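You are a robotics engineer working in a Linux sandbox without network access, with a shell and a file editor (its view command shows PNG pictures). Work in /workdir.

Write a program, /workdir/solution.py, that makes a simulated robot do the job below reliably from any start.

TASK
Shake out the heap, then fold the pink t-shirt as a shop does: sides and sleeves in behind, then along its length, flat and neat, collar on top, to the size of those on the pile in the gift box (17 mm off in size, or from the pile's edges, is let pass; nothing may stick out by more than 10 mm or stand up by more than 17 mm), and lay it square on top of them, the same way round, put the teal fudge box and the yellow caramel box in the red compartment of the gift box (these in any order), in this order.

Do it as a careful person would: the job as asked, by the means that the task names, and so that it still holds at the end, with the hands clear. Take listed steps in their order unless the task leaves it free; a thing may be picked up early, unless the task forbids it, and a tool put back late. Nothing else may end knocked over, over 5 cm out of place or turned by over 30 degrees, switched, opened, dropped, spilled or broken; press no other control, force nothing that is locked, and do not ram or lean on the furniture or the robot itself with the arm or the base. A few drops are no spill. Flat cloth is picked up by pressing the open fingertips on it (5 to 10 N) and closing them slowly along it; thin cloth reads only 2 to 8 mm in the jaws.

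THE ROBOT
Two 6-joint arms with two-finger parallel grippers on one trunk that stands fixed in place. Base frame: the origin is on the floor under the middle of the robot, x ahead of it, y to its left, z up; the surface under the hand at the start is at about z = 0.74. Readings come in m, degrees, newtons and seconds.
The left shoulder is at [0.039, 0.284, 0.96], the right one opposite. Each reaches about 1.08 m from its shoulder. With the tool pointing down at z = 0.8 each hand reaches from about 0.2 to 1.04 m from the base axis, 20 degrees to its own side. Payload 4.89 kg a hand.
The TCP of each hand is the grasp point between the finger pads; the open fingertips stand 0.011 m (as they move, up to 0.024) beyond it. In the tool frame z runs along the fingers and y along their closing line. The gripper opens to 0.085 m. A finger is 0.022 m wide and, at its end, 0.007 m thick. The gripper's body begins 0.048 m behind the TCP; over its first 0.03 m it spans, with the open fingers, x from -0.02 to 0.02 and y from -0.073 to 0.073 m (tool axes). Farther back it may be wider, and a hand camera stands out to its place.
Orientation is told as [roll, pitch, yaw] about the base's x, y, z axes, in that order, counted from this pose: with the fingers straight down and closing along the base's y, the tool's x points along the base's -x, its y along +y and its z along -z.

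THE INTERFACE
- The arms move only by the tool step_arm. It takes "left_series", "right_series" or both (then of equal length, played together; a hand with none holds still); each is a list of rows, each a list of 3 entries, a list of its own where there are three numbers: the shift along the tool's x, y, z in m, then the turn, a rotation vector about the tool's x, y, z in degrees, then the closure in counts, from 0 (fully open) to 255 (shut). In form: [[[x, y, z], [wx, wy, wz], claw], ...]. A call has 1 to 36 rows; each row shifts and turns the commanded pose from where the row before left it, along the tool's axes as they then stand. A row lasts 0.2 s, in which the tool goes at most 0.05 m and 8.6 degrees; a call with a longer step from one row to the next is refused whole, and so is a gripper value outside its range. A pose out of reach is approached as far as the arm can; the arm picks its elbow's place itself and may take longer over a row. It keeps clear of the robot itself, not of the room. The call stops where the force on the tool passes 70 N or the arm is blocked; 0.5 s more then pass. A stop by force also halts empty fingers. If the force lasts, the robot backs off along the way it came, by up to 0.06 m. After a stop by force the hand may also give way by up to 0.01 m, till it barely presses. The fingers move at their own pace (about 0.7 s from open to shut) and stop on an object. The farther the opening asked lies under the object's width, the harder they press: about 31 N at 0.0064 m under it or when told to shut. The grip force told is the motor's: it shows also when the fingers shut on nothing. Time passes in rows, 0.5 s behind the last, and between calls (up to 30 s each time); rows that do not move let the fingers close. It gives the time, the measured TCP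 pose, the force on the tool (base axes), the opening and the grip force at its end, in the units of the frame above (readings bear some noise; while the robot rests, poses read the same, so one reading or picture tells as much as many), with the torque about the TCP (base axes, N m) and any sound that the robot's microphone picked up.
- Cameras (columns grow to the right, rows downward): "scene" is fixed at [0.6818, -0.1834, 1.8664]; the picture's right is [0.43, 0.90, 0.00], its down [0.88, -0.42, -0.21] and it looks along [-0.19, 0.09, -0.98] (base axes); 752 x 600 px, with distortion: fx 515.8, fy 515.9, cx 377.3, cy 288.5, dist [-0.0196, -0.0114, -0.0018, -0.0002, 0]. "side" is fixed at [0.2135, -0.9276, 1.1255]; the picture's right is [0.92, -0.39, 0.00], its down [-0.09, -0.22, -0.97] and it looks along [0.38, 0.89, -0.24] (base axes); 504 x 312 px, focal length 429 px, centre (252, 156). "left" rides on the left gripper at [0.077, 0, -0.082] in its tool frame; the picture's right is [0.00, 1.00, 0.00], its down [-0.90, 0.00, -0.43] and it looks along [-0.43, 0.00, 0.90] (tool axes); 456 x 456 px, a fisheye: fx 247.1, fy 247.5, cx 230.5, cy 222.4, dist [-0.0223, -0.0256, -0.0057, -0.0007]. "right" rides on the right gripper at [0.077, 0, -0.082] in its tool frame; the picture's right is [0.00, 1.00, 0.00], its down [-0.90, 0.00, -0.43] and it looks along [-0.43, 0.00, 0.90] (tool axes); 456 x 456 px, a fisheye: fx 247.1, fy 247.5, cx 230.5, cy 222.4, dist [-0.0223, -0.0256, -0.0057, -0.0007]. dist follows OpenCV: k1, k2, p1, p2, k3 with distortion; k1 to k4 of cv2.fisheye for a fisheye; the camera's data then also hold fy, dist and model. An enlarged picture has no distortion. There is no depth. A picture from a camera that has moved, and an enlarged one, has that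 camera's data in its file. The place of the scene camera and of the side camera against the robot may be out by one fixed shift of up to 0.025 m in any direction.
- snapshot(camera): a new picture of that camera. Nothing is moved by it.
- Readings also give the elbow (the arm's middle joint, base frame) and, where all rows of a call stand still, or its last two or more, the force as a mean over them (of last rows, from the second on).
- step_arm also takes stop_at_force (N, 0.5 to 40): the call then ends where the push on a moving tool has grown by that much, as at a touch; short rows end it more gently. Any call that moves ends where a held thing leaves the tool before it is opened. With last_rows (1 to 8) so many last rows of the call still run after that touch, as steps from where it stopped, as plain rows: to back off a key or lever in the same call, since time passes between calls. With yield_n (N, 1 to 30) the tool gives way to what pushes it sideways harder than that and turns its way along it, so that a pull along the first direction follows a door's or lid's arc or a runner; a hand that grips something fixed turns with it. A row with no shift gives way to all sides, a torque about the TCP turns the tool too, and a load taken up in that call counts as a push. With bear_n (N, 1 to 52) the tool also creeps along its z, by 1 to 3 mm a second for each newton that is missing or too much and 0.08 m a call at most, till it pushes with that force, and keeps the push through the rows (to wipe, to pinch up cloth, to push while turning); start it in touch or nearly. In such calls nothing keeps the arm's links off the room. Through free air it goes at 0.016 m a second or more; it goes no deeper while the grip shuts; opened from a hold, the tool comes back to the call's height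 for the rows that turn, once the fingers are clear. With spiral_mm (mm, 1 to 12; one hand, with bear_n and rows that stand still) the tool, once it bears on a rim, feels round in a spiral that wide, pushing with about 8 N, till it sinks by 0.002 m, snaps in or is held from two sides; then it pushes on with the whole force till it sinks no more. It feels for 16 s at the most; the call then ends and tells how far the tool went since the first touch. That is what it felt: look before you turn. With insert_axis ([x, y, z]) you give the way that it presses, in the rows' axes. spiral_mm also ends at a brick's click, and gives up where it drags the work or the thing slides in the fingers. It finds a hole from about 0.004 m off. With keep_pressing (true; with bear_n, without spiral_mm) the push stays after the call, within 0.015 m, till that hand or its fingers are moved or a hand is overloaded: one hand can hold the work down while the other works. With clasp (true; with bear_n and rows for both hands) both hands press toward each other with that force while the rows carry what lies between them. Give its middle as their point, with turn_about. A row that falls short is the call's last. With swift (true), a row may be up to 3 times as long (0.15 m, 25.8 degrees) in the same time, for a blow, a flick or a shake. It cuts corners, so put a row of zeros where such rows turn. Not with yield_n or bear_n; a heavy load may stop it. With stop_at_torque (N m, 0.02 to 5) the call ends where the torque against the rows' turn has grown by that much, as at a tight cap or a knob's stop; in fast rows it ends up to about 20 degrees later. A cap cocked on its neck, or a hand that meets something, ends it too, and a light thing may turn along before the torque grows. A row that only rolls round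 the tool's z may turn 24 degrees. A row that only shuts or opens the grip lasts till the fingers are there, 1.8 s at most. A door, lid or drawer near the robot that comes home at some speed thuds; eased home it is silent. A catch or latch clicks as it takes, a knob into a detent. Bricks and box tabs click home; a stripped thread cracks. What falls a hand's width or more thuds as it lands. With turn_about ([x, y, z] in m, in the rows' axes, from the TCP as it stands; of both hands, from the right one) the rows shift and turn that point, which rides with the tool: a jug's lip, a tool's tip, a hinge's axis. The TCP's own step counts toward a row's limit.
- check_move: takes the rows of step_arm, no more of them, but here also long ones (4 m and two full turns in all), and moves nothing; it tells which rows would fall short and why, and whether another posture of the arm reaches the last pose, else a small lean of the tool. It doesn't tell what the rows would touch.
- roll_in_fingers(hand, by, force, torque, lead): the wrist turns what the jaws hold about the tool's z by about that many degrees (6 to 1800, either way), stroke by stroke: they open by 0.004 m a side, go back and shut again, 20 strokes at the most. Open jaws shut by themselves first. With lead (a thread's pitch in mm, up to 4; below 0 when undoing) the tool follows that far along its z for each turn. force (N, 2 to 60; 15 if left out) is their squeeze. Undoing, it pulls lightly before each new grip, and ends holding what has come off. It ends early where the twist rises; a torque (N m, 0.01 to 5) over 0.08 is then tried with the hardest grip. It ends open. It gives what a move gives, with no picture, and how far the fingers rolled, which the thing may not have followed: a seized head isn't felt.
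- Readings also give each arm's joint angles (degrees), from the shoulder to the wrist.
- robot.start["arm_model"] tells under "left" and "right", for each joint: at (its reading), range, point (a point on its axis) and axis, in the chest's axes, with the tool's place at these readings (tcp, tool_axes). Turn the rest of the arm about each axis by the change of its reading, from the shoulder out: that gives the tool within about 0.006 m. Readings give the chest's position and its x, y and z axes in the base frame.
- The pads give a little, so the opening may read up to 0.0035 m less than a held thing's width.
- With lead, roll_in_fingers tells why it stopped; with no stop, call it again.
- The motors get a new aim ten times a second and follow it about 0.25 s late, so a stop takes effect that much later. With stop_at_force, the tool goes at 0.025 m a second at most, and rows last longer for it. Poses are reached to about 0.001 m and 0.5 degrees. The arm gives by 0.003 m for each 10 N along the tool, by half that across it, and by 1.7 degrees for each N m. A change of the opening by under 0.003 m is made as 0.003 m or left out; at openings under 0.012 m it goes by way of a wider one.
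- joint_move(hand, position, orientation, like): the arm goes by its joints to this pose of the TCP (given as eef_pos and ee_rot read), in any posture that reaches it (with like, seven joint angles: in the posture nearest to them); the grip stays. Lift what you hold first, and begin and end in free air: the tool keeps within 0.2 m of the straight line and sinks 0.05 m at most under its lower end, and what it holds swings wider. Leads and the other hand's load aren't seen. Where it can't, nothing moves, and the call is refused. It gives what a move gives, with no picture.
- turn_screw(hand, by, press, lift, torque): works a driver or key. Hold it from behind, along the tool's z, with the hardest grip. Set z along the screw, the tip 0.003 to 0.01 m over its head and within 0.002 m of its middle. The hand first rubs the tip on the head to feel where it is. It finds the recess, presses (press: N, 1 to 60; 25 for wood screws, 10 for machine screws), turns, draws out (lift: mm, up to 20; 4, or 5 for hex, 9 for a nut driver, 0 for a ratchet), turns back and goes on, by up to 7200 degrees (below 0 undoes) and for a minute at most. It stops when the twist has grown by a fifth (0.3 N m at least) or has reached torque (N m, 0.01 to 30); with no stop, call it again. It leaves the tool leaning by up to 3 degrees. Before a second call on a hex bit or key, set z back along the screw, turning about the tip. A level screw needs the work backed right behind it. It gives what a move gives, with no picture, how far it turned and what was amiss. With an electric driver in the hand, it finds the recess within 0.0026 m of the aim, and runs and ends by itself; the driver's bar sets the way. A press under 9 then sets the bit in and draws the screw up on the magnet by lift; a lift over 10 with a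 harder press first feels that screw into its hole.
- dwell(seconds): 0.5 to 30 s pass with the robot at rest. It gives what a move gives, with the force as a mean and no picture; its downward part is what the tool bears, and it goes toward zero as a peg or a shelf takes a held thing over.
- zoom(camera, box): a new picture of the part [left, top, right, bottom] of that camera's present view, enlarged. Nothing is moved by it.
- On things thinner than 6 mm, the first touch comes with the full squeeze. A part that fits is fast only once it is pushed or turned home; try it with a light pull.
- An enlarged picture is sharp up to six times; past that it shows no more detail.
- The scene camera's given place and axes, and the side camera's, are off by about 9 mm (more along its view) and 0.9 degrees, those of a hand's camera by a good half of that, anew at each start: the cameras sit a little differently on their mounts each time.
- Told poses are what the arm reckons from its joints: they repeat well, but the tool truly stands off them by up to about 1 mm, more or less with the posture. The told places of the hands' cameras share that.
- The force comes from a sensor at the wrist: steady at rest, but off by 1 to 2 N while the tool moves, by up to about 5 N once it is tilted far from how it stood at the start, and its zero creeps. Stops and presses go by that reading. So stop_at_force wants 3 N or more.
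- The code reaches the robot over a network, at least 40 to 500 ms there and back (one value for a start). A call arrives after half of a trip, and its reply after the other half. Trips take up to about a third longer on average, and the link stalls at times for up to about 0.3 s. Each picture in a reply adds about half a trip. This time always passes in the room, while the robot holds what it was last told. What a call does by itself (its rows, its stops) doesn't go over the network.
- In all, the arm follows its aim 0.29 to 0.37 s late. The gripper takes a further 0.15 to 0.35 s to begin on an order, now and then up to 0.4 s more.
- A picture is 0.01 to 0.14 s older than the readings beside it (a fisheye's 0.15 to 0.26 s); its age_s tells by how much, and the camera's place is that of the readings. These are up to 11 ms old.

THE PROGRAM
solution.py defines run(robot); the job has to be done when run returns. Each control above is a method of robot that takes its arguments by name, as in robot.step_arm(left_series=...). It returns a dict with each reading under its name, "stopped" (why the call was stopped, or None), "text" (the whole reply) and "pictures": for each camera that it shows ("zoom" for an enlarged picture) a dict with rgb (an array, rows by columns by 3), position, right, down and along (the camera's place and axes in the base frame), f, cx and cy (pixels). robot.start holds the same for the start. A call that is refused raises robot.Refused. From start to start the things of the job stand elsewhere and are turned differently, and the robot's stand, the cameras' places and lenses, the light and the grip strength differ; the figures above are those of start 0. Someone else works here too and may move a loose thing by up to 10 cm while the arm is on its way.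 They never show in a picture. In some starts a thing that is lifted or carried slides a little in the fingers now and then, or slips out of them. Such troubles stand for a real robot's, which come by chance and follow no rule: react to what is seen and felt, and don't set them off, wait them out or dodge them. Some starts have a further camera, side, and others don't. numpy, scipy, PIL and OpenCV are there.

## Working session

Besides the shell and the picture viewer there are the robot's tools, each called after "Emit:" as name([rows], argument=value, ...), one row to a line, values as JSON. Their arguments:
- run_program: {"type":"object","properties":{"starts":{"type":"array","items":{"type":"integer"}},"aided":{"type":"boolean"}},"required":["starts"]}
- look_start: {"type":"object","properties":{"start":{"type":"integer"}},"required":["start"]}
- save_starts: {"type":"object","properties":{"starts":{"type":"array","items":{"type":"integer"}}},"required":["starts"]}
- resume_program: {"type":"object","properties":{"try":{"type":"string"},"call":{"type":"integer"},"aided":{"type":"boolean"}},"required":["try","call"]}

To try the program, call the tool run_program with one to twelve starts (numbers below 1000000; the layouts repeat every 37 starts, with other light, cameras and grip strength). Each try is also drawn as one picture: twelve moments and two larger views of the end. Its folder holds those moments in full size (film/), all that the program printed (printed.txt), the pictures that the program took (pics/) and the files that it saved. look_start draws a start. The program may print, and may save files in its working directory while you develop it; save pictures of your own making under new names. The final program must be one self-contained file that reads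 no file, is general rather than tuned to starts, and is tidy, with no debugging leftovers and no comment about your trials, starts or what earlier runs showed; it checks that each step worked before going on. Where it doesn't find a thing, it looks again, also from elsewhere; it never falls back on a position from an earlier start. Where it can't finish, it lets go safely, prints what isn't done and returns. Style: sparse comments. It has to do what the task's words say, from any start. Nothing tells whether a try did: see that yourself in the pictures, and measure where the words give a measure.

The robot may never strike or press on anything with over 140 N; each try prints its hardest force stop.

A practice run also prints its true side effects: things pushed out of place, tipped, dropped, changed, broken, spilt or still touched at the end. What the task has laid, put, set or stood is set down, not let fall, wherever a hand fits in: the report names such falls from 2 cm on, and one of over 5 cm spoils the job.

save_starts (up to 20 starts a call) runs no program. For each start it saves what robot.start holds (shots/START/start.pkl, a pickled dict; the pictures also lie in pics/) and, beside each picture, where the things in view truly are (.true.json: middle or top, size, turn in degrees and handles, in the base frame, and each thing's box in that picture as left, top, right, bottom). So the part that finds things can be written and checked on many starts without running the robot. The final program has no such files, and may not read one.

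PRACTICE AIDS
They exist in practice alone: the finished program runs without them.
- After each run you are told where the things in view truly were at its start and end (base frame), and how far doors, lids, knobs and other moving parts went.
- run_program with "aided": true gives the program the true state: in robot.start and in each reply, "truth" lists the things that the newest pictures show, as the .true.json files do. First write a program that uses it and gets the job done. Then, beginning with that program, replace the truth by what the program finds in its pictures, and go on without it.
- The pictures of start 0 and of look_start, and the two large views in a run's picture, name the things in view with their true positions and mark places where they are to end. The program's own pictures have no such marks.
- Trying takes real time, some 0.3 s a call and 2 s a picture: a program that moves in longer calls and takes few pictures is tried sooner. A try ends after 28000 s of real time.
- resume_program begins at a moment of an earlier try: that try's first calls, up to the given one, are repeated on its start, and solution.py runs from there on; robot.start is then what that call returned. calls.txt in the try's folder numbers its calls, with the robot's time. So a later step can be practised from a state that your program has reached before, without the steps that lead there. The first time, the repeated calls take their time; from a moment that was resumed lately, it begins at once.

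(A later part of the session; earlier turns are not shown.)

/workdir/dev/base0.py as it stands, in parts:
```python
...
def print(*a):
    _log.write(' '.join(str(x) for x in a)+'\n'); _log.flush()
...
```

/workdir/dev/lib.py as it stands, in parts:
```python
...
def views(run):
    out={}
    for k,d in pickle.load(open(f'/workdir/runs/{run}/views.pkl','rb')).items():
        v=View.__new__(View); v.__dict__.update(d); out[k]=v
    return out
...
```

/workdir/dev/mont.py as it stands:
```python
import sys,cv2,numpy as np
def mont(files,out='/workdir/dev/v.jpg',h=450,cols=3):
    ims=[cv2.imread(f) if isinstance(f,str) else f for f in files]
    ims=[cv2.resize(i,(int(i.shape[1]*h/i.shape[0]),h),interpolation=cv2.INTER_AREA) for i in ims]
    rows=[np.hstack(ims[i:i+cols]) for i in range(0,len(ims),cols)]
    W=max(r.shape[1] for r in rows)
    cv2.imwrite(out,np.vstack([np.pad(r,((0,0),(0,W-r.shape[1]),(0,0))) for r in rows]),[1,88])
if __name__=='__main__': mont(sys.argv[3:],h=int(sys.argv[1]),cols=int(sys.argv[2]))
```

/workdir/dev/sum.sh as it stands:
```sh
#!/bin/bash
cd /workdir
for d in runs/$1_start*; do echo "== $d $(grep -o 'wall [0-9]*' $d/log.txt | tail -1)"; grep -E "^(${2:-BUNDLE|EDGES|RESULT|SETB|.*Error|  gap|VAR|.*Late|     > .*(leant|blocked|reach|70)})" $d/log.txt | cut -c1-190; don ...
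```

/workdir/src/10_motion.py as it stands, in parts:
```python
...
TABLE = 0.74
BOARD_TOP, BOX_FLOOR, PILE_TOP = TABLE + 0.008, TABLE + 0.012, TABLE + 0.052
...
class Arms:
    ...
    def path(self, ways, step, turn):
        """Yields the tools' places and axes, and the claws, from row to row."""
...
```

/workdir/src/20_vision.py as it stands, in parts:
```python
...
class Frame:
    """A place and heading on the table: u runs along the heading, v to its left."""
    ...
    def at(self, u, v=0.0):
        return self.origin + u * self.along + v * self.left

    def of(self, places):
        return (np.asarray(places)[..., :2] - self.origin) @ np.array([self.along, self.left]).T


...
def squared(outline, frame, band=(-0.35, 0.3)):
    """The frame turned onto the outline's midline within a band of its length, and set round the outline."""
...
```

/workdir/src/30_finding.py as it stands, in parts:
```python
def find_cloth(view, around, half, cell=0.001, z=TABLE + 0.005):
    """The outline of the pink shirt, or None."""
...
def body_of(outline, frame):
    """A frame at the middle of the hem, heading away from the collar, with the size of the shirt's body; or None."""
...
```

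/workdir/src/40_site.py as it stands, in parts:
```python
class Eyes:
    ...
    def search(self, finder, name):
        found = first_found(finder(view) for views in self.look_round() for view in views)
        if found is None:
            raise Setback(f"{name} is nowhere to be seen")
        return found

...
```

Emit:
run_program(starts=[0,1,3,4,6,7,8,9,11,12,16,17], aided=true)

```text
start 0: the program ran to its end; ended at 228 s after 94 calls; force stops 0; side effects: none; picture: runs/027_start0/film.png
truly, at the start (base frame, m): pink t-shirt middle [0.827, -0.43, 0.772], its own corners (two of the hem, then the upper outer ends) [[0.842, -0.508, 0.741], [0.825, -0.437, 0.741], [0.919, -0.368, 0.741], [0.758, -0.495, 0.741]], the middle of its top edge [0.839, -0.344, 0.745], 21% lying open; teal fudge box middle [0.43, 0.329, 0.76], turned -94.0 degrees; red compartment of the gift box top [0.505, 0.264, 0.752], turned -94.0 degrees; yellow caramel box middle [0.409, 0.198, 0.76], turned -90.0 degrees; folded white t-shirt middle [0.668, 0.252, 0.783], turned -93.0 degrees; folded red t-shirt middle [0.674, 0.249, 0.762], turned -94.0 degrees; brown gift box middle [0.641, 0.255, 0.762], turned -94.0 degrees; present board middle [0.608, 0.257, 0.744], turned -94.0 degrees
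truly, at the end (base frame, m): pink t-shirt middle [0.654, 0.249, 0.806], its own corners (two of the hem, then the upper outer ends) [[0.762, 0.285, 0.803], [0.732, 0.229, 0.806], [0.679, 0.206, 0.803], [0.683, 0.214, 0.813]], the middle of its top edge [0.761, 0.256, 0.803], 25% lying open; teal fudge box middle [0.43, 0.329, 0.76], turned -94.0 degrees; red compartment of the gift box top [0.505, 0.264, 0.752], turned -94.0 degrees; yellow caramel box middle [0.409, 0.198, 0.76], turned -90.0 degrees; present board middle [0.608, 0.257, 0.744], turned -94.0 degrees; folded white t-shirt middle [0.668, 0.252, 0.783], turned -93.0 degrees; brown gift box middle [0.641, 0.255, 0.762], turned -94.0 degrees

start 1: the program ran to its end; ended at 216 s after 94 calls; force stops 0; side effects: none; picture: runs/027_start1/film.png
truly, at the start (base frame, m): pink t-shirt middle [0.726, -0.335, 0.772], its own corners (two of the hem, then the upper outer ends) [[0.715, -0.414, 0.741], [0.722, -0.341, 0.741], [0.833, -0.307, 0.741], [0.64, -0.373, 0.741]], the middle of its top edge [0.766, -0.258, 0.745], 21% lying open; teal fudge box middle [0.318, 0.33, 0.76], turned -87.0 degrees; red compartment of the gift box top [0.399, 0.274, 0.752], turned -87.0 degrees; yellow caramel box middle [0.324, 0.21, 0.76], turned -87.0 degrees; folded white t-shirt middle [0.562, 0.281, 0.783], turned -87.0 degrees; folded red t-shirt middle [0.571, 0.285, 0.762], turned -87.0 degrees; brown gift box middle [0.535, 0.281, 0.762], turned -87.0 degrees; present board middle [0.503, 0.279, 0.744], turned -87.0 degrees
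truly, at the end (base frame, m): pink t-shirt middle [0.552, 0.28, 0.805], its own corners (two of the hem, then the upper outer ends) [[0.638, 0.304, 0.804], [0.647, 0.246, 0.801], [0.548, 0.263, 0.801], [0.587, 0.246, 0.811]], the middle of its top edge [0.66, 0.283, 0.795], 27% lying open; teal fudge box middle [0.318, 0.33, 0.76], turned -87.0 degrees; red compartment of the gift box top [0.399, 0.274, 0.752], turned -87.0 degrees; yellow caramel box middle [0.324, 0.21, 0.76], turned -87.0 degrees; folded white t-shirt middle [0.562, 0.281, 0.783], turned -87.0 degrees; brown gift box middle [0.535, 0.281, 0.762], turned -87.0 degrees; folded red t-shirt middle [0.571, 0.285, 0.762], turned -87.0 degrees; present board middle [0.503, 0.279, 0.744], turned -87.0 degrees

start 3: the program ran to its end; ended at 228 s after 97 calls; force stops 0; side effects: none; picture: runs/027_start3/film.png
truly, at the start (base frame, m): pink t-shirt middle [0.744, -0.4, 0.772], its own corners (two of the hem, then the upper outer ends) [[0.751, -0.479, 0.741], [0.74, -0.407, 0.741], [0.841, -0.348, 0.741], [0.668, -0.458, 0.741]], the middle of its top edge [0.764, -0.316, 0.745], 20% lying open; teal fudge box middle [0.373, 0.288, 0.76], turned -81.0 degrees; red compartment of the gift box top [0.46, 0.241, 0.752], turned -81.0 degrees; yellow caramel box middle [0.392, 0.169, 0.76], turned -81.0 degrees; folded white t-shirt middle [0.621, 0.266, 0.783], turned -80.0 degrees; folded red t-shirt middle [0.629, 0.273, 0.762], turned -81.0 degrees; brown gift box middle [0.594, 0.263, 0.762], turned -81.0 degrees; present board middle [0.562, 0.258, 0.744], turned -81.0 degrees
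truly, at the end (base frame, m): pink t-shirt middle [0.603, 0.265, 0.806], its own corners (two of the hem, then the upper outer ends) [[0.665, 0.309, 0.8], [0.665, 0.234, 0.8], [0.638, 0.166, 0.802], [0.649, 0.271, 0.797]], the middle of its top edge [0.725, 0.285, 0.795], 29% lying open; teal fudge box middle [0.373, 0.288, 0.76], turned -81.0 degrees; red compartment of the gift box top [0.46, 0.241, 0.752], turned -81.0 degrees; yellow caramel box middle [0.392, 0.169, 0.76], turned -81.0 degrees; folded white t-shirt middle [0.621, 0.266, 0.783], turned -80.0 degrees; folded red t-shirt middle [0.629, 0.273, 0.762], turned -81.0 degrees; brown gift box middle [0.594, 0.263, 0.762], turned -81.0 degrees; present board middle [0.562, 0.258, 0.744], turned -81.0 degrees
Shaking the shirt out again: it isn't folded neatly.

start 4: the program ran to its end; ended at 209 s after 94 calls; force stops 0; side effects: none; picture: runs/027_start4/film.png
truly, at the start (base frame, m): pink t-shirt middle [0.765, -0.458, 0.772], its own corners (two of the hem, then the upper outer ends) [[0.77, -0.537, 0.741], [0.761, -0.465, 0.741], [0.863, -0.407, 0.741], [0.688, -0.514, 0.741]], the middle of its top edge [0.786, -0.374, 0.745], 21% lying open; teal fudge box middle [0.378, 0.185, 0.76], turned -92.0 degrees; red compartment of the gift box top [0.454, 0.121, 0.752], turned -92.0 degrees; yellow caramel box middle [0.366, 0.088, 0.76], turned 36.0 degrees; folded white t-shirt middle [0.617, 0.113, 0.783], turned -92.0 degrees; folded red t-shirt middle [0.623, 0.111, 0.762], turned -93.0 degrees; brown gift box middle [0.59, 0.115, 0.762], turned -92.0 degrees; present board middle [0.557, 0.117, 0.744], turned -92.0 degrees
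truly, at the end (base frame, m): pink t-shirt middle [0.596, 0.103, 0.806], its own corners (two of the hem, then the upper outer ends) [[0.695, 0.138, 0.801], [0.686, 0.082, 0.803], [0.569, 0.036, 0.807], [0.628, 0.061, 0.817]], the middle of its top edge [0.705, 0.089, 0.796], 27% lying open; teal fudge box middle [0.378, 0.185, 0.76], turned -92.0 degrees; red compartment of the gift box top [0.454, 0.121, 0.752], turned -92.0 degrees; yellow caramel box middle [0.366, 0.088, 0.76], turned 36.0 degrees

start 6: the program ran to its end; ended at 286 s after 130 calls; force stops 0; side effects: none; picture: runs/027_start6/film.png
truly, at the start (base frame, m): pink t-shirt middle [0.786, -0.467, 0.772], its own corners (two of the hem, then the upper outer ends) [[0.776, -0.546, 0.741], [0.782, -0.473, 0.741], [0.893, -0.438, 0.741], [0.7, -0.506, 0.741]], the middle of its top edge [0.825, -0.389, 0.745], 20% lying open; teal fudge box middle [0.423, 0.257, 0.76], turned -87.0 degrees; red compartment of the gift box top [0.505, 0.201, 0.752], turned -87.0 degrees; yellow caramel box middle [0.429, 0.137, 0.76], turned -87.0 degrees; folded white t-shirt middle [0.668, 0.208, 0.783], turned -87.0 degrees; brown gift box middle [0.64, 0.208, 0.762], turned -87.0 degrees; folded red t-shirt middle [0.676, 0.211, 0.762], turned -87.0 degrees; present board middle [0.608, 0.206, 0.744], turned -87.0 degrees
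truly, at the end (base frame, m): pink t-shirt middle [0.648, 0.209, 0.805], its own corners (two of the hem, then the upper outer ends) [[0.729, 0.248, 0.797], [0.718, 0.168, 0.796], [0.71, 0.152, 0.806], [0.64, 0.299, 0.796]], the middle of its top edge [0.773, 0.221, 0.795], 28% lying open; teal fudge box middle [0.423, 0.257, 0.76], turned -87.0 degrees; red compartment of the gift box top [0.505, 0.201, 0.752], turned -87.0 degrees; yellow caramel box middle [0.429, 0.137, 0.76], turned -87.0 degrees; folded white t-shirt middle [0.668, 0.208, 0.783], turned -87.0 degrees; folded red t-shirt middle [0.676, 0.211, 0.762], turned -87.0 degrees; brown gift box middle [0.64, 0.208, 0.762], turned -87.0 degrees; present board middle [0.608, 0.206, 0.744], turned -87.0 degrees
Shaking the shirt out again: the shirt slipped.
Shaking the shirt out again: it isn't folded neatly.

start 7: the program ran to its end; ended at 224 s after 104 calls; force stops 0; side effects: none; picture: runs/027_start7/film.png
truly, at the start (base frame, m): pink t-shirt middle [0.742, -0.312, 0.772], its own corners (two of the hem, then the upper outer ends) [[0.726, -0.389, 0.741], [0.737, -0.317, 0.741], [0.85, -0.29, 0.741], [0.653, -0.345, 0.741]], the middle of its top edge [0.785, -0.237, 0.745], 21% lying open; teal fudge box middle [0.383, 0.39, 0.76], turned -93.0 degrees; red compartment of the gift box top [0.459, 0.327, 0.752], turned -93.0 degrees; yellow caramel box middle [0.378, 0.27, 0.76], turned -93.0 degrees; folded white t-shirt middle [0.622, 0.318, 0.783], turned -92.0 degrees; folded red t-shirt middle [0.628, 0.317, 0.762], turned -93.0 degrees; brown gift box middle [0.595, 0.321, 0.762], turned -93.0 degrees; present board middle [0.562, 0.322, 0.744],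 turned -93.0 degrees
truly, at the end (base frame, m): pink t-shirt middle [0.557, -0.255, 0.756], its own corners (two of the hem, then the upper outer ends) [[0.623, -0.062, 0.743], [0.524, -0.142, 0.755], [0.547, -0.278, 0.752], [0.611, -0.148, 0.741]], the middle of its top edge [0.519, -0.242, 0.742], 30% lying open; teal fudge box middle [0.383, 0.39, 0.76], turned -93.0 degrees; red compartment of the gift box top [0.459, 0.327, 0.752], turned -93.0 degrees; yellow caramel box middle [0.378, 0.27, 0.76], turned -93.0 degrees; folded white t-shirt middle [0.622, 0.318, 0.783], turned -92.0 degrees; folded red t-shirt middle [0.628, 0.317, 0.762], turned -93.0 degrees; brown gift box middle [0.595, 0.321, 0.762], turned -93.0 degrees; present board middle [0.562, 0.322, 0.744], turned -93.0 degrees
Shaking the shirt out again: it isn't folded to size.
Shaking the shirt out again: its other cuff isn't to be seen.

start 8: the program ran to its end; ended at 217 s after 98 calls; force stops 0; side effects: none; picture: runs/027_start8/film.png
truly, at the start (base frame, m): pink t-shirt middle [0.854, -0.403, 0.772], its own corners (two of the hem, then the upper outer ends) [[0.889, -0.474, 0.741], [0.854, -0.41, 0.741], [0.926, -0.319, 0.741], [0.805, -0.483, 0.741]], the middle of its top edge [0.843, -0.316, 0.745], 20% lying open; teal fudge box middle [0.463, 0.277, 0.76], turned -88.0 degrees; red compartment of the gift box top [0.543, 0.219, 0.752], turned -88.0 degrees; yellow caramel box middle [0.467, 0.157, 0.76], turned -88.0 degrees; folded white t-shirt middle [0.706, 0.223, 0.783], turned -88.0 degrees; present board middle [0.647, 0.222, 0.744], turned -88.0 degrees; brown gift box middle [0.679, 0.223, 0.762], turned -88.0 degrees; folded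 red t-shirt middle [0.715, 0.225, 0.762], turned -89.0 degrees
truly, at the end (base frame, m): pink t-shirt middle [0.696, 0.225, 0.805], its own corners (two of the hem, then the upper outer ends) [[0.763, 0.27, 0.797], [0.773, 0.186, 0.803], [0.751, 0.148, 0.804], [0.743, 0.282, 0.807]], the middle of its top edge [0.811, 0.22, 0.795], 30% lying open; teal fudge box middle [0.463, 0.277, 0.76], turned -88.0 degrees; red compartment of the gift box top [0.543, 0.219, 0.752], turned -88.0 degrees; yellow caramel box middle [0.467, 0.157, 0.76], turned -88.0 degrees; folded white t-shirt middle [0.706, 0.223, 0.783], turned -88.0 degrees; folded red t-shirt middle [0.715, 0.225, 0.762], turned -89.0 degrees; brown gift box middle [0.679, 0.223, 0.762], turned -88.0 degrees; present board middle [0.647, 0.222, 0.744], turned -88.0 degrees
Shaking the shirt out again: it doesn't lie square on the pile.

start 9: the program ran to its end; ended at 254 s after 110 calls; force stops 0; side effects: none; picture: runs/027_start9/film.png
truly, at the start (base frame, m): pink t-shirt middle [0.735, -0.347, 0.772], its own corners (two of the hem, then the upper outer ends) [[0.708, -0.422, 0.741], [0.729, -0.352, 0.741], [0.845, -0.339, 0.741], [0.642, -0.368, 0.741]], the middle of its top edge [0.788, -0.278, 0.745], 21% lying open; teal fudge box middle [0.382, 0.319, 0.76], turned -93.0 degrees; red compartment of the gift box top [0.457, 0.255, 0.752], turned -93.0 degrees; yellow caramel box middle [0.364, 0.178, 0.76], turned 16.0 degrees; folded white t-shirt middle [0.62, 0.245, 0.783], turned -93.0 degrees; folded red t-shirt middle [0.626, 0.243, 0.762], turned -93.0 degrees; brown gift box middle [0.593, 0.247, 0.762], turned -93.0 degrees; present board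 middle [0.561, 0.249, 0.744], turned -93.0 degrees
truly, at the end (base frame, m): pink t-shirt middle [0.56, -0.369, 0.758], its own corners (two of the hem, then the upper outer ends) [[0.607, -0.173, 0.751], [0.514, -0.256, 0.742], [0.53, -0.4, 0.762], [0.565, -0.269, 0.741]], the middle of its top edge [0.535, -0.391, 0.758], 26% lying open; teal fudge box middle [0.382, 0.319, 0.76], turned -93.0 degrees; red compartment of the gift box top [0.457, 0.255, 0.752], turned -93.0 degrees; yellow caramel box middle [0.364, 0.178, 0.76], turned 16.0 degrees; folded white t-shirt middle [0.62, 0.245, 0.783], turned -93.0 degrees; folded red t-shirt middle [0.626, 0.243, 0.762], turned -93.0 degrees; brown gift box middle [0.593, 0.248, 0.762], turned -93.0 degrees; present board middle [0.561, 0.249, 0.744], turned -93.0 degrees
Shaking the shirt out again: it doesn't lie square on the pile.
Shaking the shirt out again: its other cuff isn't to be seen.

start 11: the program ran to its end; ended at 196 s after 94 calls; force stops 0; side effects: none; picture: runs/027_start11/film.png
truly, at the start (base frame, m): pink t-shirt middle [0.659, -0.303, 0.772], its own corners (two of the hem, then the upper outer ends) [[0.642, -0.38, 0.741], [0.654, -0.308, 0.741], [0.767, -0.282, 0.741], [0.57, -0.334, 0.741]], the middle of its top edge [0.704, -0.228, 0.745], 21% lying open; teal fudge box middle [0.317, 0.307, 0.76], turned -86.0 degrees; red compartment of the gift box top [0.399, 0.253, 0.752], turned -86.0 degrees; yellow caramel box middle [0.325, 0.188, 0.76], turned -86.0 degrees; folded white t-shirt middle [0.562, 0.262, 0.783], turned -86.0 degrees; folded red t-shirt middle [0.57, 0.266, 0.762], turned -87.0 degrees; brown gift box middle [0.535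, 0.262, 0.762], turned -86.0 degrees; present board middle [0.502, 0.26, 0.744], turned -86.0 degrees
truly, at the end (base frame, m): pink t-shirt middle [0.545, 0.259, 0.806], its own corners (two of the hem, then the upper outer ends) [[0.631, 0.309, 0.797], [0.596, 0.248, 0.803], [0.571, 0.201, 0.809], [0.599, 0.216, 0.816]], the middle of its top edge [0.657, 0.269, 0.795], 27% lying open; teal fudge box middle [0.317, 0.307, 0.76], turned -86.0 degrees; red compartment of the gift box top [0.399, 0.253, 0.752], turned -86.0 degrees; yellow caramel box middle [0.325, 0.188, 0.76], turned -86.0 degrees; folded white t-shirt middle [0.562, 0.262, 0.783], turned -86.0 degrees; folded red t-shirt middle [0.57, 0.266, 0.762], turned -87.0 degrees; brown gift box middle [0.535, 0.262, 0.762], turned -86.0 degrees; present board middle [0.502, 0.26, 0.744], turned -86.0 degrees

start 12: the program ran to its end; ended at 284 s after 131 calls; force stops 0; side effects: none; picture: runs/027_start12/film.png
truly, at the start (base frame, m): pink t-shirt middle [0.575, -0.413, 0.772], its own corners (two of the hem, then the upper outer ends) [[0.554, -0.49, 0.741], [0.57, -0.418, 0.741], [0.684, -0.397, 0.741], [0.485, -0.441, 0.741]], the middle of its top edge [0.623, -0.341, 0.745], 21% lying open; teal fudge box middle [0.271, 0.239, 0.76], turned -88.0 degrees; red compartment of the gift box top [0.351, 0.181, 0.752], turned -88.0 degrees; yellow caramel box middle [0.264, 0.135, 0.76], turned 62.0 degrees; folded white t-shirt middle [0.514, 0.184, 0.783], turned -88.0 degrees; folded red t-shirt middle [0.522, 0.186, 0.762], turned -89.0 degrees; brown gift box middle [0.487, 0.185, 0.762], turned -88.0 degrees; present board middle [0.454, 0.184, 0.744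], turned -88.0 degrees
truly, at the end (base frame, m): pink t-shirt middle [0.476, -0.214, 0.752], its own corners (two of the hem, then the upper outer ends) [[0.453, -0.018, 0.744], [0.663, -0.049, 0.742], [0.474, -0.122, 0.757], [0.54, -0.361, 0.748]], the middle of its top edge [0.443, -0.374, 0.769], 41% lying open; teal fudge box middle [0.271, 0.239, 0.76], turned -88.0 degrees; red compartment of the gift box top [0.351, 0.181, 0.752], turned -88.0 degrees; yellow caramel box middle [0.264, 0.135, 0.76], turned 62.0 degrees; folded white t-shirt middle [0.514, 0.184, 0.783], turned -88.0 degrees; folded red t-shirt middle [0.522, 0.186, 0.762], turned -89.0 degrees; brown gift box middle [0.487, 0.185, 0.762], turned -88.0 degrees; present board middle [0.454, 0.184, 0.744], turned -88.0 degrees
Shaking the shirt out again: something sticks out of the folded sides.
Shaking the shirt out again: its other cuff isn't to be seen.

start 16: the program ran to its end; ended at 223 s after 97 calls; force stops 0; side effects: none; picture: runs/027_start16/film.png
truly, at the start (base frame, m): pink t-shirt middle [0.73, -0.449, 0.772], its own corners (two of the hem, then the upper outer ends) [[0.705, -0.524, 0.741], [0.725, -0.454, 0.741], [0.84, -0.44, 0.741], [0.639, -0.471, 0.741]], the middle of its top edge [0.783, -0.38, 0.745], 21% lying open; teal fudge box middle [0.313, 0.26, 0.76], turned 109.0 degrees; red compartment of the gift box top [0.401, 0.18, 0.752], turned -90.0 degrees; yellow caramel box middle [0.323, 0.12, 0.76], turned -90.0 degrees; folded white t-shirt middle [0.565, 0.179, 0.783], turned -90.0 degrees; folded red t-shirt middle [0.571, 0.179, 0.762], turned -90.0 degrees; brown gift box middle [0.537, 0.18, 0.762], turned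 -90.0 degrees; present board middle [0.505, 0.18, 0.744], turned -90.0 degrees
truly, at the end (base frame, m): pink t-shirt middle [0.543, 0.184, 0.806], its own corners (two of the hem, then the upper outer ends) [[0.638, 0.247, 0.795], [0.614, 0.125, 0.802], [0.574, 0.093, 0.813], [0.549, 0.257, 0.807]], the middle of its top edge [0.65, 0.2, 0.795], 29% lying open; teal fudge box middle [0.313, 0.26, 0.76], turned 109.0 degrees; red compartment of the gift box top [0.402, 0.18, 0.752], turned -90.0 degrees; yellow caramel box middle [0.323, 0.12, 0.76], turned -90.0 degrees; folded white t-shirt middle [0.565, 0.179, 0.783], turned -90.0 degrees; folded red t-shirt middle [0.571, 0.179, 0.762], turned -90.0 degrees; brown gift box middle [0.538, 0.18, 0.762], turned -90.0 degrees; present board middle [0.505, 0.18, 0.744], turned -90.0 degrees
Shaking the shirt out again: it isn't folded to size.

start 17: the program ran to its end; ended at 241 s after 113 calls; force stops 0; side effects: none; picture: runs/027_start17/film.png
truly, at the start (base frame, m): pink t-shirt middle [0.871, -0.382, 0.772], its own corners (two of the hem, then the upper outer ends) [[0.892, -0.459, 0.741], [0.869, -0.389, 0.741], [0.958, -0.314, 0.741], [0.807, -0.451, 0.741]], the middle of its top edge [0.877, -0.295, 0.745], 21% lying open; teal fudge box middle [0.472, 0.328, 0.76], turned -93.0 degrees; red compartment of the gift box top [0.548, 0.264, 0.752], turned -93.0 degrees; yellow caramel box middle [0.467, 0.208, 0.76], turned -93.0 degrees; folded white t-shirt middle [0.711, 0.255, 0.783], turned -92.0 degrees; present board middle [0.651, 0.259, 0.744], turned -93.0 degrees; brown gift box middle [0.684, 0.258, 0.762], turned -93.0 degrees; folded red t-shirt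 middle [0.717, 0.253, 0.762], turned -93.0 degrees
truly, at the end (base frame, m): pink t-shirt middle [0.7, 0.26, 0.804], its own corners (two of the hem, then the upper outer ends) [[0.805, 0.277, 0.81], [0.801, 0.205, 0.809], [0.708, 0.259, 0.803], [0.733, 0.215, 0.812]], the middle of its top edge [0.801, 0.28, 0.812], 28% lying open; teal fudge box middle [0.472, 0.328, 0.76], turned -93.0 degrees; red compartment of the gift box top [0.548, 0.264, 0.752], turned -93.0 degrees; yellow caramel box middle [0.467, 0.208, 0.76], turned -93.0 degrees; folded white t-shirt middle [0.711, 0.255, 0.783], turned -92.0 degrees; folded red t-shirt middle [0.717, 0.253, 0.762], turned -93.0 degrees; brown gift box middle [0.684, 0.258, 0.762], turned -93.0 degrees; present board middle [0.651, 0.259, 0.744], turned -93.0 degrees
Shaking the shirt out again: it isn't folded to size.
```

```bash
cd /workdir; python3 dev/bund.py 027 && dev/sum.sh 027 'BUNDLE|EDGES|RESULT|SETB' | sed 's/BUNDLE ([^)]*)/B/; s/print [0-9.]* //' | cut -c1-150
```

```text
== runs/027_start0 wall 1180
B yaw 2.7 size 0.2046 x 0.1726 out 0.0016 vs pile [ 0.0763 -0.3839] 6.4
RESULT laid top 0.83 corners [[-105, -83], [83, -87], [80, 82], [-108, 82]] z [18, 17, 29, 18] hem [[92, 38], [64, -20]] neck [90.  8.]
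EDGES [-10.   5.  -5.   1.]
RESULT  top 0.826 corners [[-110, -82], [82, -89], [79, 86], [-113, 82]] z [17, 13, 20, 11] hem [[92, 38], [65, -20]] neck [93.  9.]
B yaw -5.3 size 0.2255 x 0.1852 out 0.0039 vs pile [-0.007  -0.0018] -1.6
== runs/027_start1 wall 1141
B yaw 0.9 size 0.2241 x 0.1774 out 0.0010 vs pile [ 0.1366 -0.405 ] -2.2
RESULT laid top 0.83 corners [[-104, 87], [-101, -87], [105, -73], [89, 92]] z [20, 16, 21, 6] hem [[77, 19], [82, -39]] neck [93. -6.]
EDGES [-1.  4. -1. -0.]
RESULT  top 0.824 corners [[-110, 86], [-105, -88], [105, -72], [90, 94]] z [13, 13, 22, 4] hem [[77, 19], [83, -39]] neck [98. -3.]
B yaw 3.5 size 0.2314 x 0.1892 out 0.0044 vs pile [-0.0027 -0.0006] 0.4
== runs/027_start11 wall 1049
B yaw 7.1 size 0.2273 x 0.1769 out 0.0050 vs pile [ 0.139  -0.4285] 3.0
RESULT laid top 0.833 corners [[-109, 85], [-109, -82], [91, -92], [93, 84]] z [13, 6, 10, 12] hem [[70, 40], [35, -16]] neck [91. -0.]
EDGES [-8.  5. -0.  1.]
RESULT  top 0.828 corners [[-113, 85], [-114, -79], [92, -93], [93, 86]] z [18, 11, 12, 6] hem [[72, 42], [33, -16]] neck [95.  0.]
B yaw 2.8 size 0.2309 x 0.1925 out 0.0050 vs pile [-0.0066  0.0006] -1.2
== runs/027_start12 wall 1506
SETBACK Missed the fingers closed on nothing
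SETBACK Setback something sticks out of the folded sides
SETBACK Setback its other cuff isn't to be seen
== runs/027_start16 wall 1194
B yaw 1.7 size 0.2335 x 0.1864 out 0.0053 vs pile [ 0.0942 -0.416 ] 1.4
RESULT laid top 0.839 corners [[-102, 99], [-106, -80], [101, -55], [71, 103]] z [16, 18, 8, 4] hem [[72, 68], [50, -54]] neck [83. 18.]
EDGES [-3.  6. 10. 11.]
RESULT  top 0.832 corners [[-110, 101], [-124, -68], [103, -51], [77, 106]] z [10, 17, 8, -1] hem [[73, 68], [49, -54]] neck [85. 21.]
B yaw 6.4 size 0.2330 x 0.2168 out 0.0121 vs pile [-0.008   0.0023] 6.1
SETBACK Setback it isn't folded to size
== runs/027_start17 wall 1173
SETBACK Missed the fingers closed on nothing
SETBACK Missed the fingers closed on nothing
B yaw -3.1 size 0.2121 x 0.1931 out 0.0038 vs pile [ 0.0226 -0.402 ] 0.4
RESULT laid top 0.829 corners [[-102, 90], [-95, -90], [89, -104], [71, 107]] z [25, 17, -1, -4] hem [[94, 25], [90, -47]] neck [89. 24.]
EDGES [-7.  4. 11.  8.]
RESULT  top 0.827 corners [[-109, 90], [-98, -89], [88, -104], [69, 108]] z [16, 13, -1, -12] hem [[93, 25], [92, -47]] neck [89. 28.]
B yaw -2.7 size 0.2248 x 0.2100 out 0.0074 vs pile [-0.0053  0.0004] 0.8
SETBACK Setback it isn't folded to size
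== runs/027_start3 wall 1185
B yaw -0.5 size 0.2077 x 0.2032 out 0.0187 vs pile [ 0.0164 -0.4467] -9.5
RESULT laid top 0.834 corners [[-108, 90], [-95, -83], [123, -52], [105, 85]] z [17, 16, 2, 7] hem [[54, 34], [39, -38]] neck [104.  -1.]
EDGES [ 4. 11.  4. 10.]
RESULT  top 0.825 corners [[-112, 95], [-108, -82], [123, -52], [103, 87]] z [8, 21, 0, 8] hem [[51, 35], [38, -39]] neck [106.   1.]
B yaw 7.2 size 0.2462 x 0.2042 out 0.0179 vs pile [-0.0038 -0.0036] -1.7
SETBACK Setback it isn't folded neatly
== runs/027_start4 wall 1088
B yaw -1.1 size 0.2055 x 0.1761 out 0.0022 vs pile [-0.0209 -0.3912] 1.3
RESULT laid top 0.833 corners [[-109, -89], [84, -92], [77, 84], [-109, 75]] z [19, 17, 11, 17] hem [[77, 28], [69, -29]] neck [ 85. -23.]
EDGES [-11.   9.  -7.   7.]
RESULT  top 0.828 corners [[-117, -87], [78, -97], [77, 84], [-111, 83]] z [15, 14, 11, 8] hem [[77, 28], [70, -29]] neck [ 89. -21.]
B yaw -5.4 size 0.2275 x 0.1909 out 0.0039 vs pile [-0.0112 -0.0045] -3.0
== runs/027_start6 wall 1529
SETBACK Setback the shirt slipped
B yaw 0.1 size 0.2149 x 0.1890 out 0.0092 vs pile [-0.0214 -0.4188] -2.6
RESULT laid top 0.833 corners [[-111, 78], [-113, -72], [108, -71], [100, 69]] z [27, 21, 6, 15] hem [[63, 36], [43, -43]] neck [98.  6.]
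EDGES [ 3. 14.  5. -0.]
RESULT  top 0.823 corners [[-120, 79], [-115, -80], [112, -69], [105, 73]] z [15, 2, 4, 11] hem [[63, 37], [48, -43]] neck [106.   7.]
B yaw 4.1 size 0.2469 x 0.1974 out 0.0138 vs pile [-0.0064  0.0027] 1.4
SETBACK Setback it isn't folded neatly
== runs/027_start7 wall 1201
B yaw 1.0 size 0.2229 x 0.1915 out 0.0040 vs pile [ 0.1193 -0.3861] 4.0
RESULT laid top 0.832 corners [[-116, -93], [67, -114], [86, 89], [-107, 89]] z [16, 23, 14, 11] hem [[91, 37], [67, -67]] neck [90. -6.]
EDGES [-12.   8.   1.  22.]
RESULT  top 0.825 corners [[-118, -94], [68, -112], [85, 91], [-109, 90]] z [14, 19, 13, 7] hem [[91, 37], [68, -66]] neck [92. -4.]
B yaw -7.5 size 0.2276 x 0.2126 out 0.0058 vs pile [-0.0094 -0.0064] -4.4
SETBACK Setback it isn't folded to size
SETBACK Setback its other cuff isn't to be seen
== runs/027_start8 wall 1155
B yaw -2.3 size 0.2321 x 0.2081 out 0.0171 vs pile [-0.0406 -0.4165] -3.0
RESULT laid top 0.834 corners [[-102, 97], [-106, -81], [83, -94], [91, 87]] z [20, 5, 16, 12] hem [[54, 42], [62, -39]] neck [95. -8.]
EDGES [-2.  9. 10.  3.]
RESULT  top 0.822 corners [[-107, 97], [-110, -80], [90, -91], [105, 81]] z [15, 22, 2, 7] hem [[59, 45], [66, -39]] neck [105.  -7.]
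B yaw 0.0 size 0.2351 x 0.2040 out 0.0059 vs pile [-0.0054  0.004 ] -0.7
SETBACK Setback it doesn't lie square on the pile
== runs/027_start9 wall 1321
B yaw -4.0 size 0.2158 x 0.1928 out 0.0032 vs pile [ 0.1215 -0.3969] -1.2
RESULT laid top 0.828 corners [[-113, 89], [-104, -86], [104, -60], [86, 104]] z [16, 11, 8, 9] hem [[57, 35], [70, -28]] neck [91. 21.]
EDGES [ 2. 10. 14. -2.]
RESULT  top 0.821 corners [[-121, 90], [-108, -86], [103, -59], [85, 108]] z [7, 9, 4, 1] hem [[56, 35], [69, -28]] neck [96. 23.]
B yaw 3.5 size 0.2334 x 0.1901 out 0.0026 vs pile [-0.0046  0.0086] 6.3
SETBACK Setback it doesn't lie square on the pile
SETBACK Setback its other cuff isn't to be seen
```

View /workdir/dev/v.jpg

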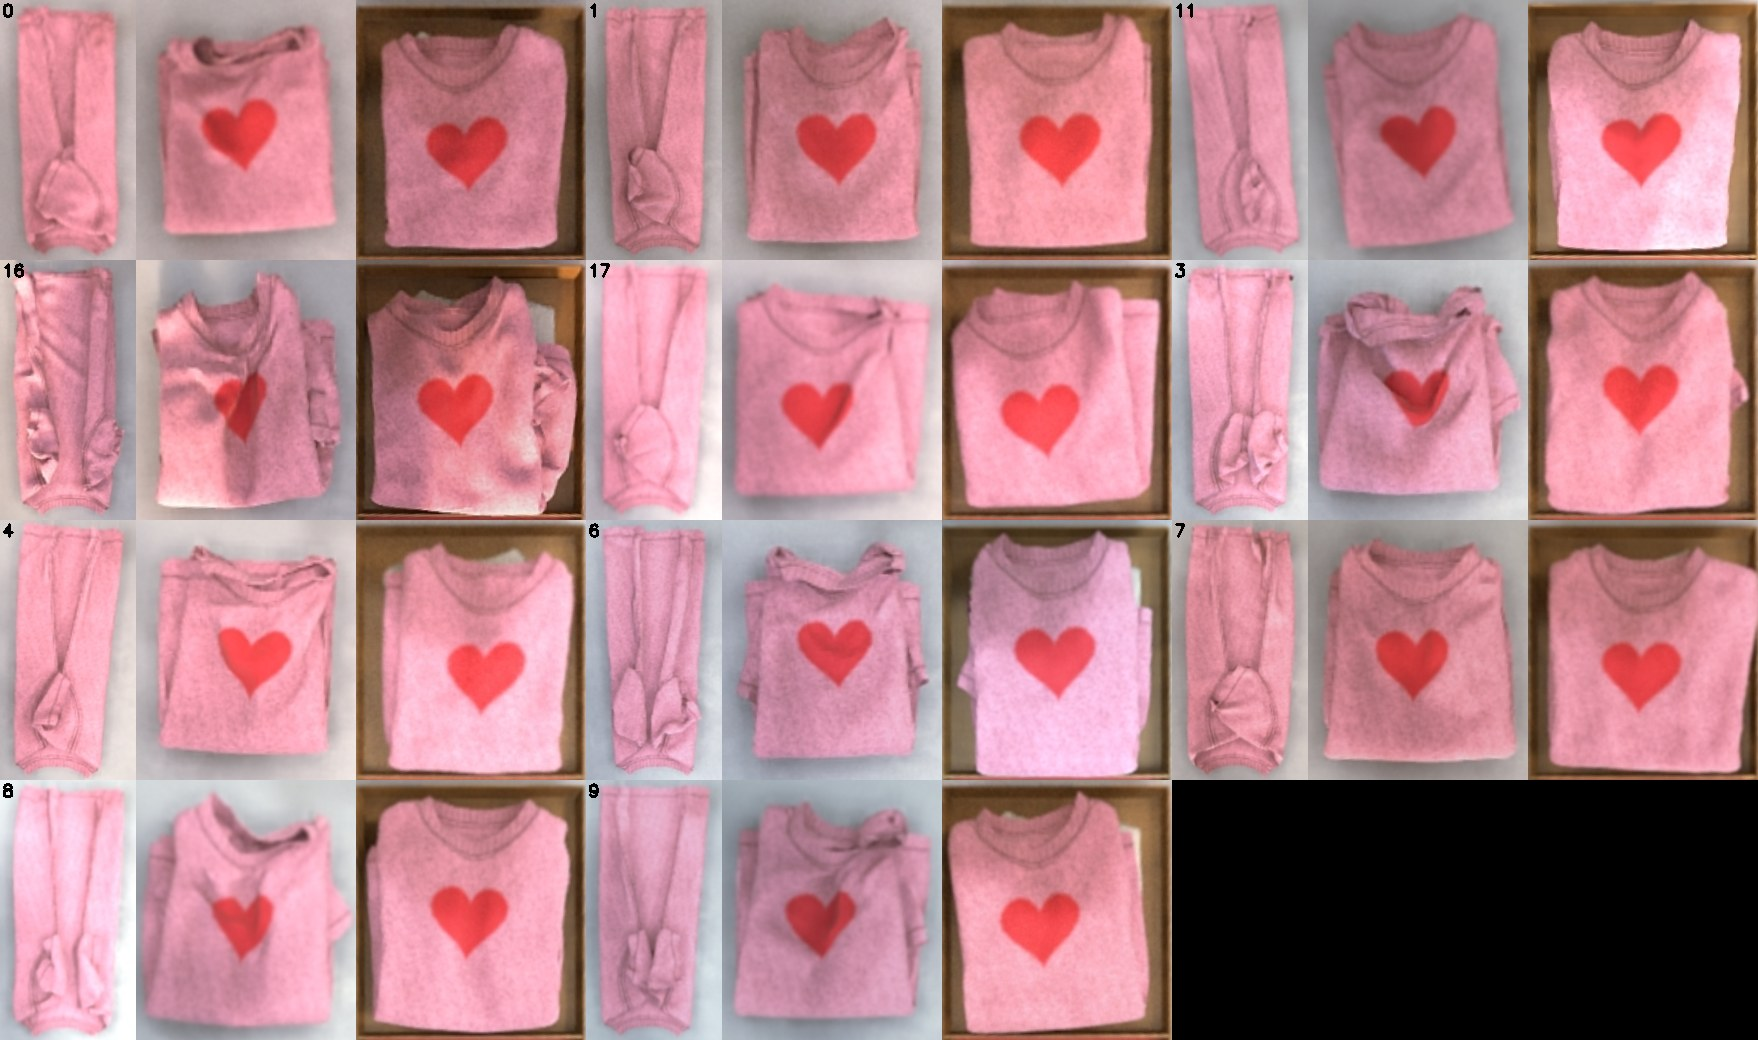

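```bash
cd /workdir && cat > dev/strips.py <<'E'
"""strips.py RUN..: widths along each strip, bundle and laid shirt"""
exec(open('/workdir/dev/lib.py').read())
def prof(o,f,us):
    u,v=f.of(o).T
    return ' '.join('%3d/%+3d'%(1000*np.ptp(v[k]),500*(v[k].max()+v[k].min())) if (k:=np.abs(u-x)<0.004).any() else '   -   ' for x in us)
for d in sorted(sum((glob.glob(f'/workdir/runs/{r}_start*') for r in sys.argv[1:]),[])):
    run=os.path.basename(d); t=open(d+'/log.txt').read(); V=views(run); n=0; step=''
    B=re.search(r'bench \(([^,]*),([^)]*)\) yaw (\S+)',t); B=Frame([float(B[1]),float(B[2])],float(B[3]))
    for l in t.split('\n'):
        m=re.match(r'\[(\d+)\]',l)
        if m: n=int(m[1])
        if l.startswith('STEP'): step=l.split()[1]
        if l.startswith('PILE'): m=re.match(r'PILE \(([^,]*),([^)]*)\) yaw (\S+) size (\S+) x (\S+)',l); P=Frame([float(m[1]),float(m[2])],float(m[3]),float(m[4]),float(m[5]))
        v=V.get(max([k for k in V if k<=n] or [0]))
        if l.startswith('SEEN') and step=='fold_left':
            o=find_cloth(v,B.at(.25),.45); b=body_of(o,B)
            if b: flat='flat %d x %d yaw %.0f pile %d x %d'%(1000*b.length,1000*b.width,b.yaw,1000*P.length,1000*P.width)
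        if l.startswith('SEEN') and step=='fold_length':
            o=find_cloth(v,B.at(.25),.45,z=TABLE+.008); s=squared(o,B); print(run[:3],run[9:],flat,'\n   strip L%d'%(1000*s.length),prof(o,s,np.array([.045,.09,.15,.22,.3,.39])-s.length/2))
        if l.startswith('BUNDLE') and step=='lay_on_pile':
            o=find_cloth(v,B.at(.25),.45,z=TABLE+.018); b=squared(o,B); f=Frame(s.origin+s.along*((b.origin-s.origin)@s.along),s.yaw); u,w=f.of(o).T; k=(u<u.min()+.025)&(np.abs(w)<.06)
            print('   bundle L%d'%(1000*b.length),prof(o,f,np.array([.02,.07,.12,.17])-b.length/2),'crease %.1f'%np.degrees(np.arctan(np.polyfit(w[k],u[k],1)[0])))
        if l.startswith('BUNDLE') and step=='check_pile':
            o=find_cloth(v,P.origin,.3,z=PILE_TOP+.016); print('   laid       ',prof(o,P,np.array([.02,.07,.12,.17])-P.length/2))
E
python3 dev/strips.py 027
```

```text
027 0 flat 423 x 315 yaw 1 pile 229 x 189 
   strip L442 161/ +1 169/ +1 167/ +2 170/ +2 172/ +1 172/ -1
   bundle L204 170/ +1 170/ +1 170/ +2 172/ +2 crease -2.2
   laid        170/ +0 174/ -1 183/ -2 183/ -4
027 1 flat 434 x 320 yaw 2 pile 229 x 191 
   strip L437 155/ +1 161/ +0 163/ +0 170/ +1 174/ +1 178/ +0
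   bundle L223 169/ +5 174/ +5 177/ +4 176/ +3 crease 0.3
   laid        176/ +0 178/ -1 185/ -1 187/ +0
027 11 flat 434 x 322 yaw 5 pile 230 x 191 
   strip L442 170/ -1 170/ +0 167/ +0 168/ +0 170/ -1 170/ +0
   bundle L227 167/ +2 170/ +5 171/ +8 174/ +9 crease -2.7
   laid        168/ +1 176/ +3 186/ +1 192/ +0
027 12 flat 429 x 316 yaw 3 pile 228 x 189 
   strip L439 139/-15 169/ -2 167/ -1 156/ -6 167/ -5 174/ +0
027 12 flat 429 x 316 yaw 3 pile 228 x 189 
   strip L441 142/-16 167/ -3 165/ -3 156/ -9 166/ -6 176/ +1
027 16 flat 423 x 318 yaw 1 pile 228 x 188 
   strip L436 161/ +5 175/ +3 186/ -2 179/ +5 175/ +3 171/ +3
   bundle L233 172/ +1 179/ -6 177/ -6 181/ -1 crease -1.7
   laid        184/ +7 200/ -1 205/ -2 166/+19
027 17 flat 433 x 316 yaw -1 pile 228 x 190 
   strip L442 159/ +0 165/ +0 167/ +0 174/ +0 180/ +0 181/ +0
   bundle L211 180/-10 184/-11 186/-11 190/-13 crease -3.0
   laid        186/ +0 196/ +1 202/ +3 207/ +1
027 3 flat 429 x 318 yaw 0 pile 228 x 190 
   strip L437 163/ +1 166/ +1 167/ +0 171/ +2 181/ +1 184/ +0
   bundle L207 179/ +2 184/ +1 195/ -3 181/ +0 crease -1.0
   laid        185/ +6 185/ +5 199/ -4 180/ +3
027 4 flat 433 x 319 yaw 1 pile 231 x 192 
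   strip L443 153/ +0 156/ +2 160/ +2 166/ +1 174/ +2 180/ +0
   bundle L205 166/+11 171/+13 173/+15 173/+16 crease -2.4
   laid        172/ -2 181/ -1 188/ -4 190/ -7
027 6 flat 436 x 316 yaw 2 pile 229 x 191 
   strip L439 144/ +1 152/ +0 153/ +0 160/ +1 168/ +1 179/ +0
   bundle L214 162/ +4 186/ +7 173/ +3 174/ +5 crease -1.8
   laid        164/ +0 184/ -1 183/ -2 168/ +5
027 7 flat 438 x 318 yaw -0 pile 230 x 190 
   strip L440 169/ +2 179/ +0 182/ +0 190/ -1 192/ +0 177/ +1
   bundle L223 190/ +0 190/ +3 186/ +4 174/ +7 crease -2.5
   laid        192/ -1 199/ -3 205/ -8 210/-11
027 8 flat 428 x 320 yaw -2 pile 229 x 190 
   strip L442 174/ +1 176/ +0 179/ -1 183/ +0 189/ +0 187/ -1
   bundle L232 183/ +7 190/ +8 207/ +1 181/ +9 crease -0.5
   laid        187/ +5 193/ +4 198/ +4 203/ +2
027 9 flat 438 x 322 yaw 0 pile 227 x 190 
   strip L444 158/ +0 164/ +2 168/ +2 176/ +3 185/ +1 189/ +0
   bundle L215 181/ +1 183/ +0 190/ -1 190/ -2 crease -2.5
   laid        182/ +2 186/ +2 188/ +9 188/+13
```

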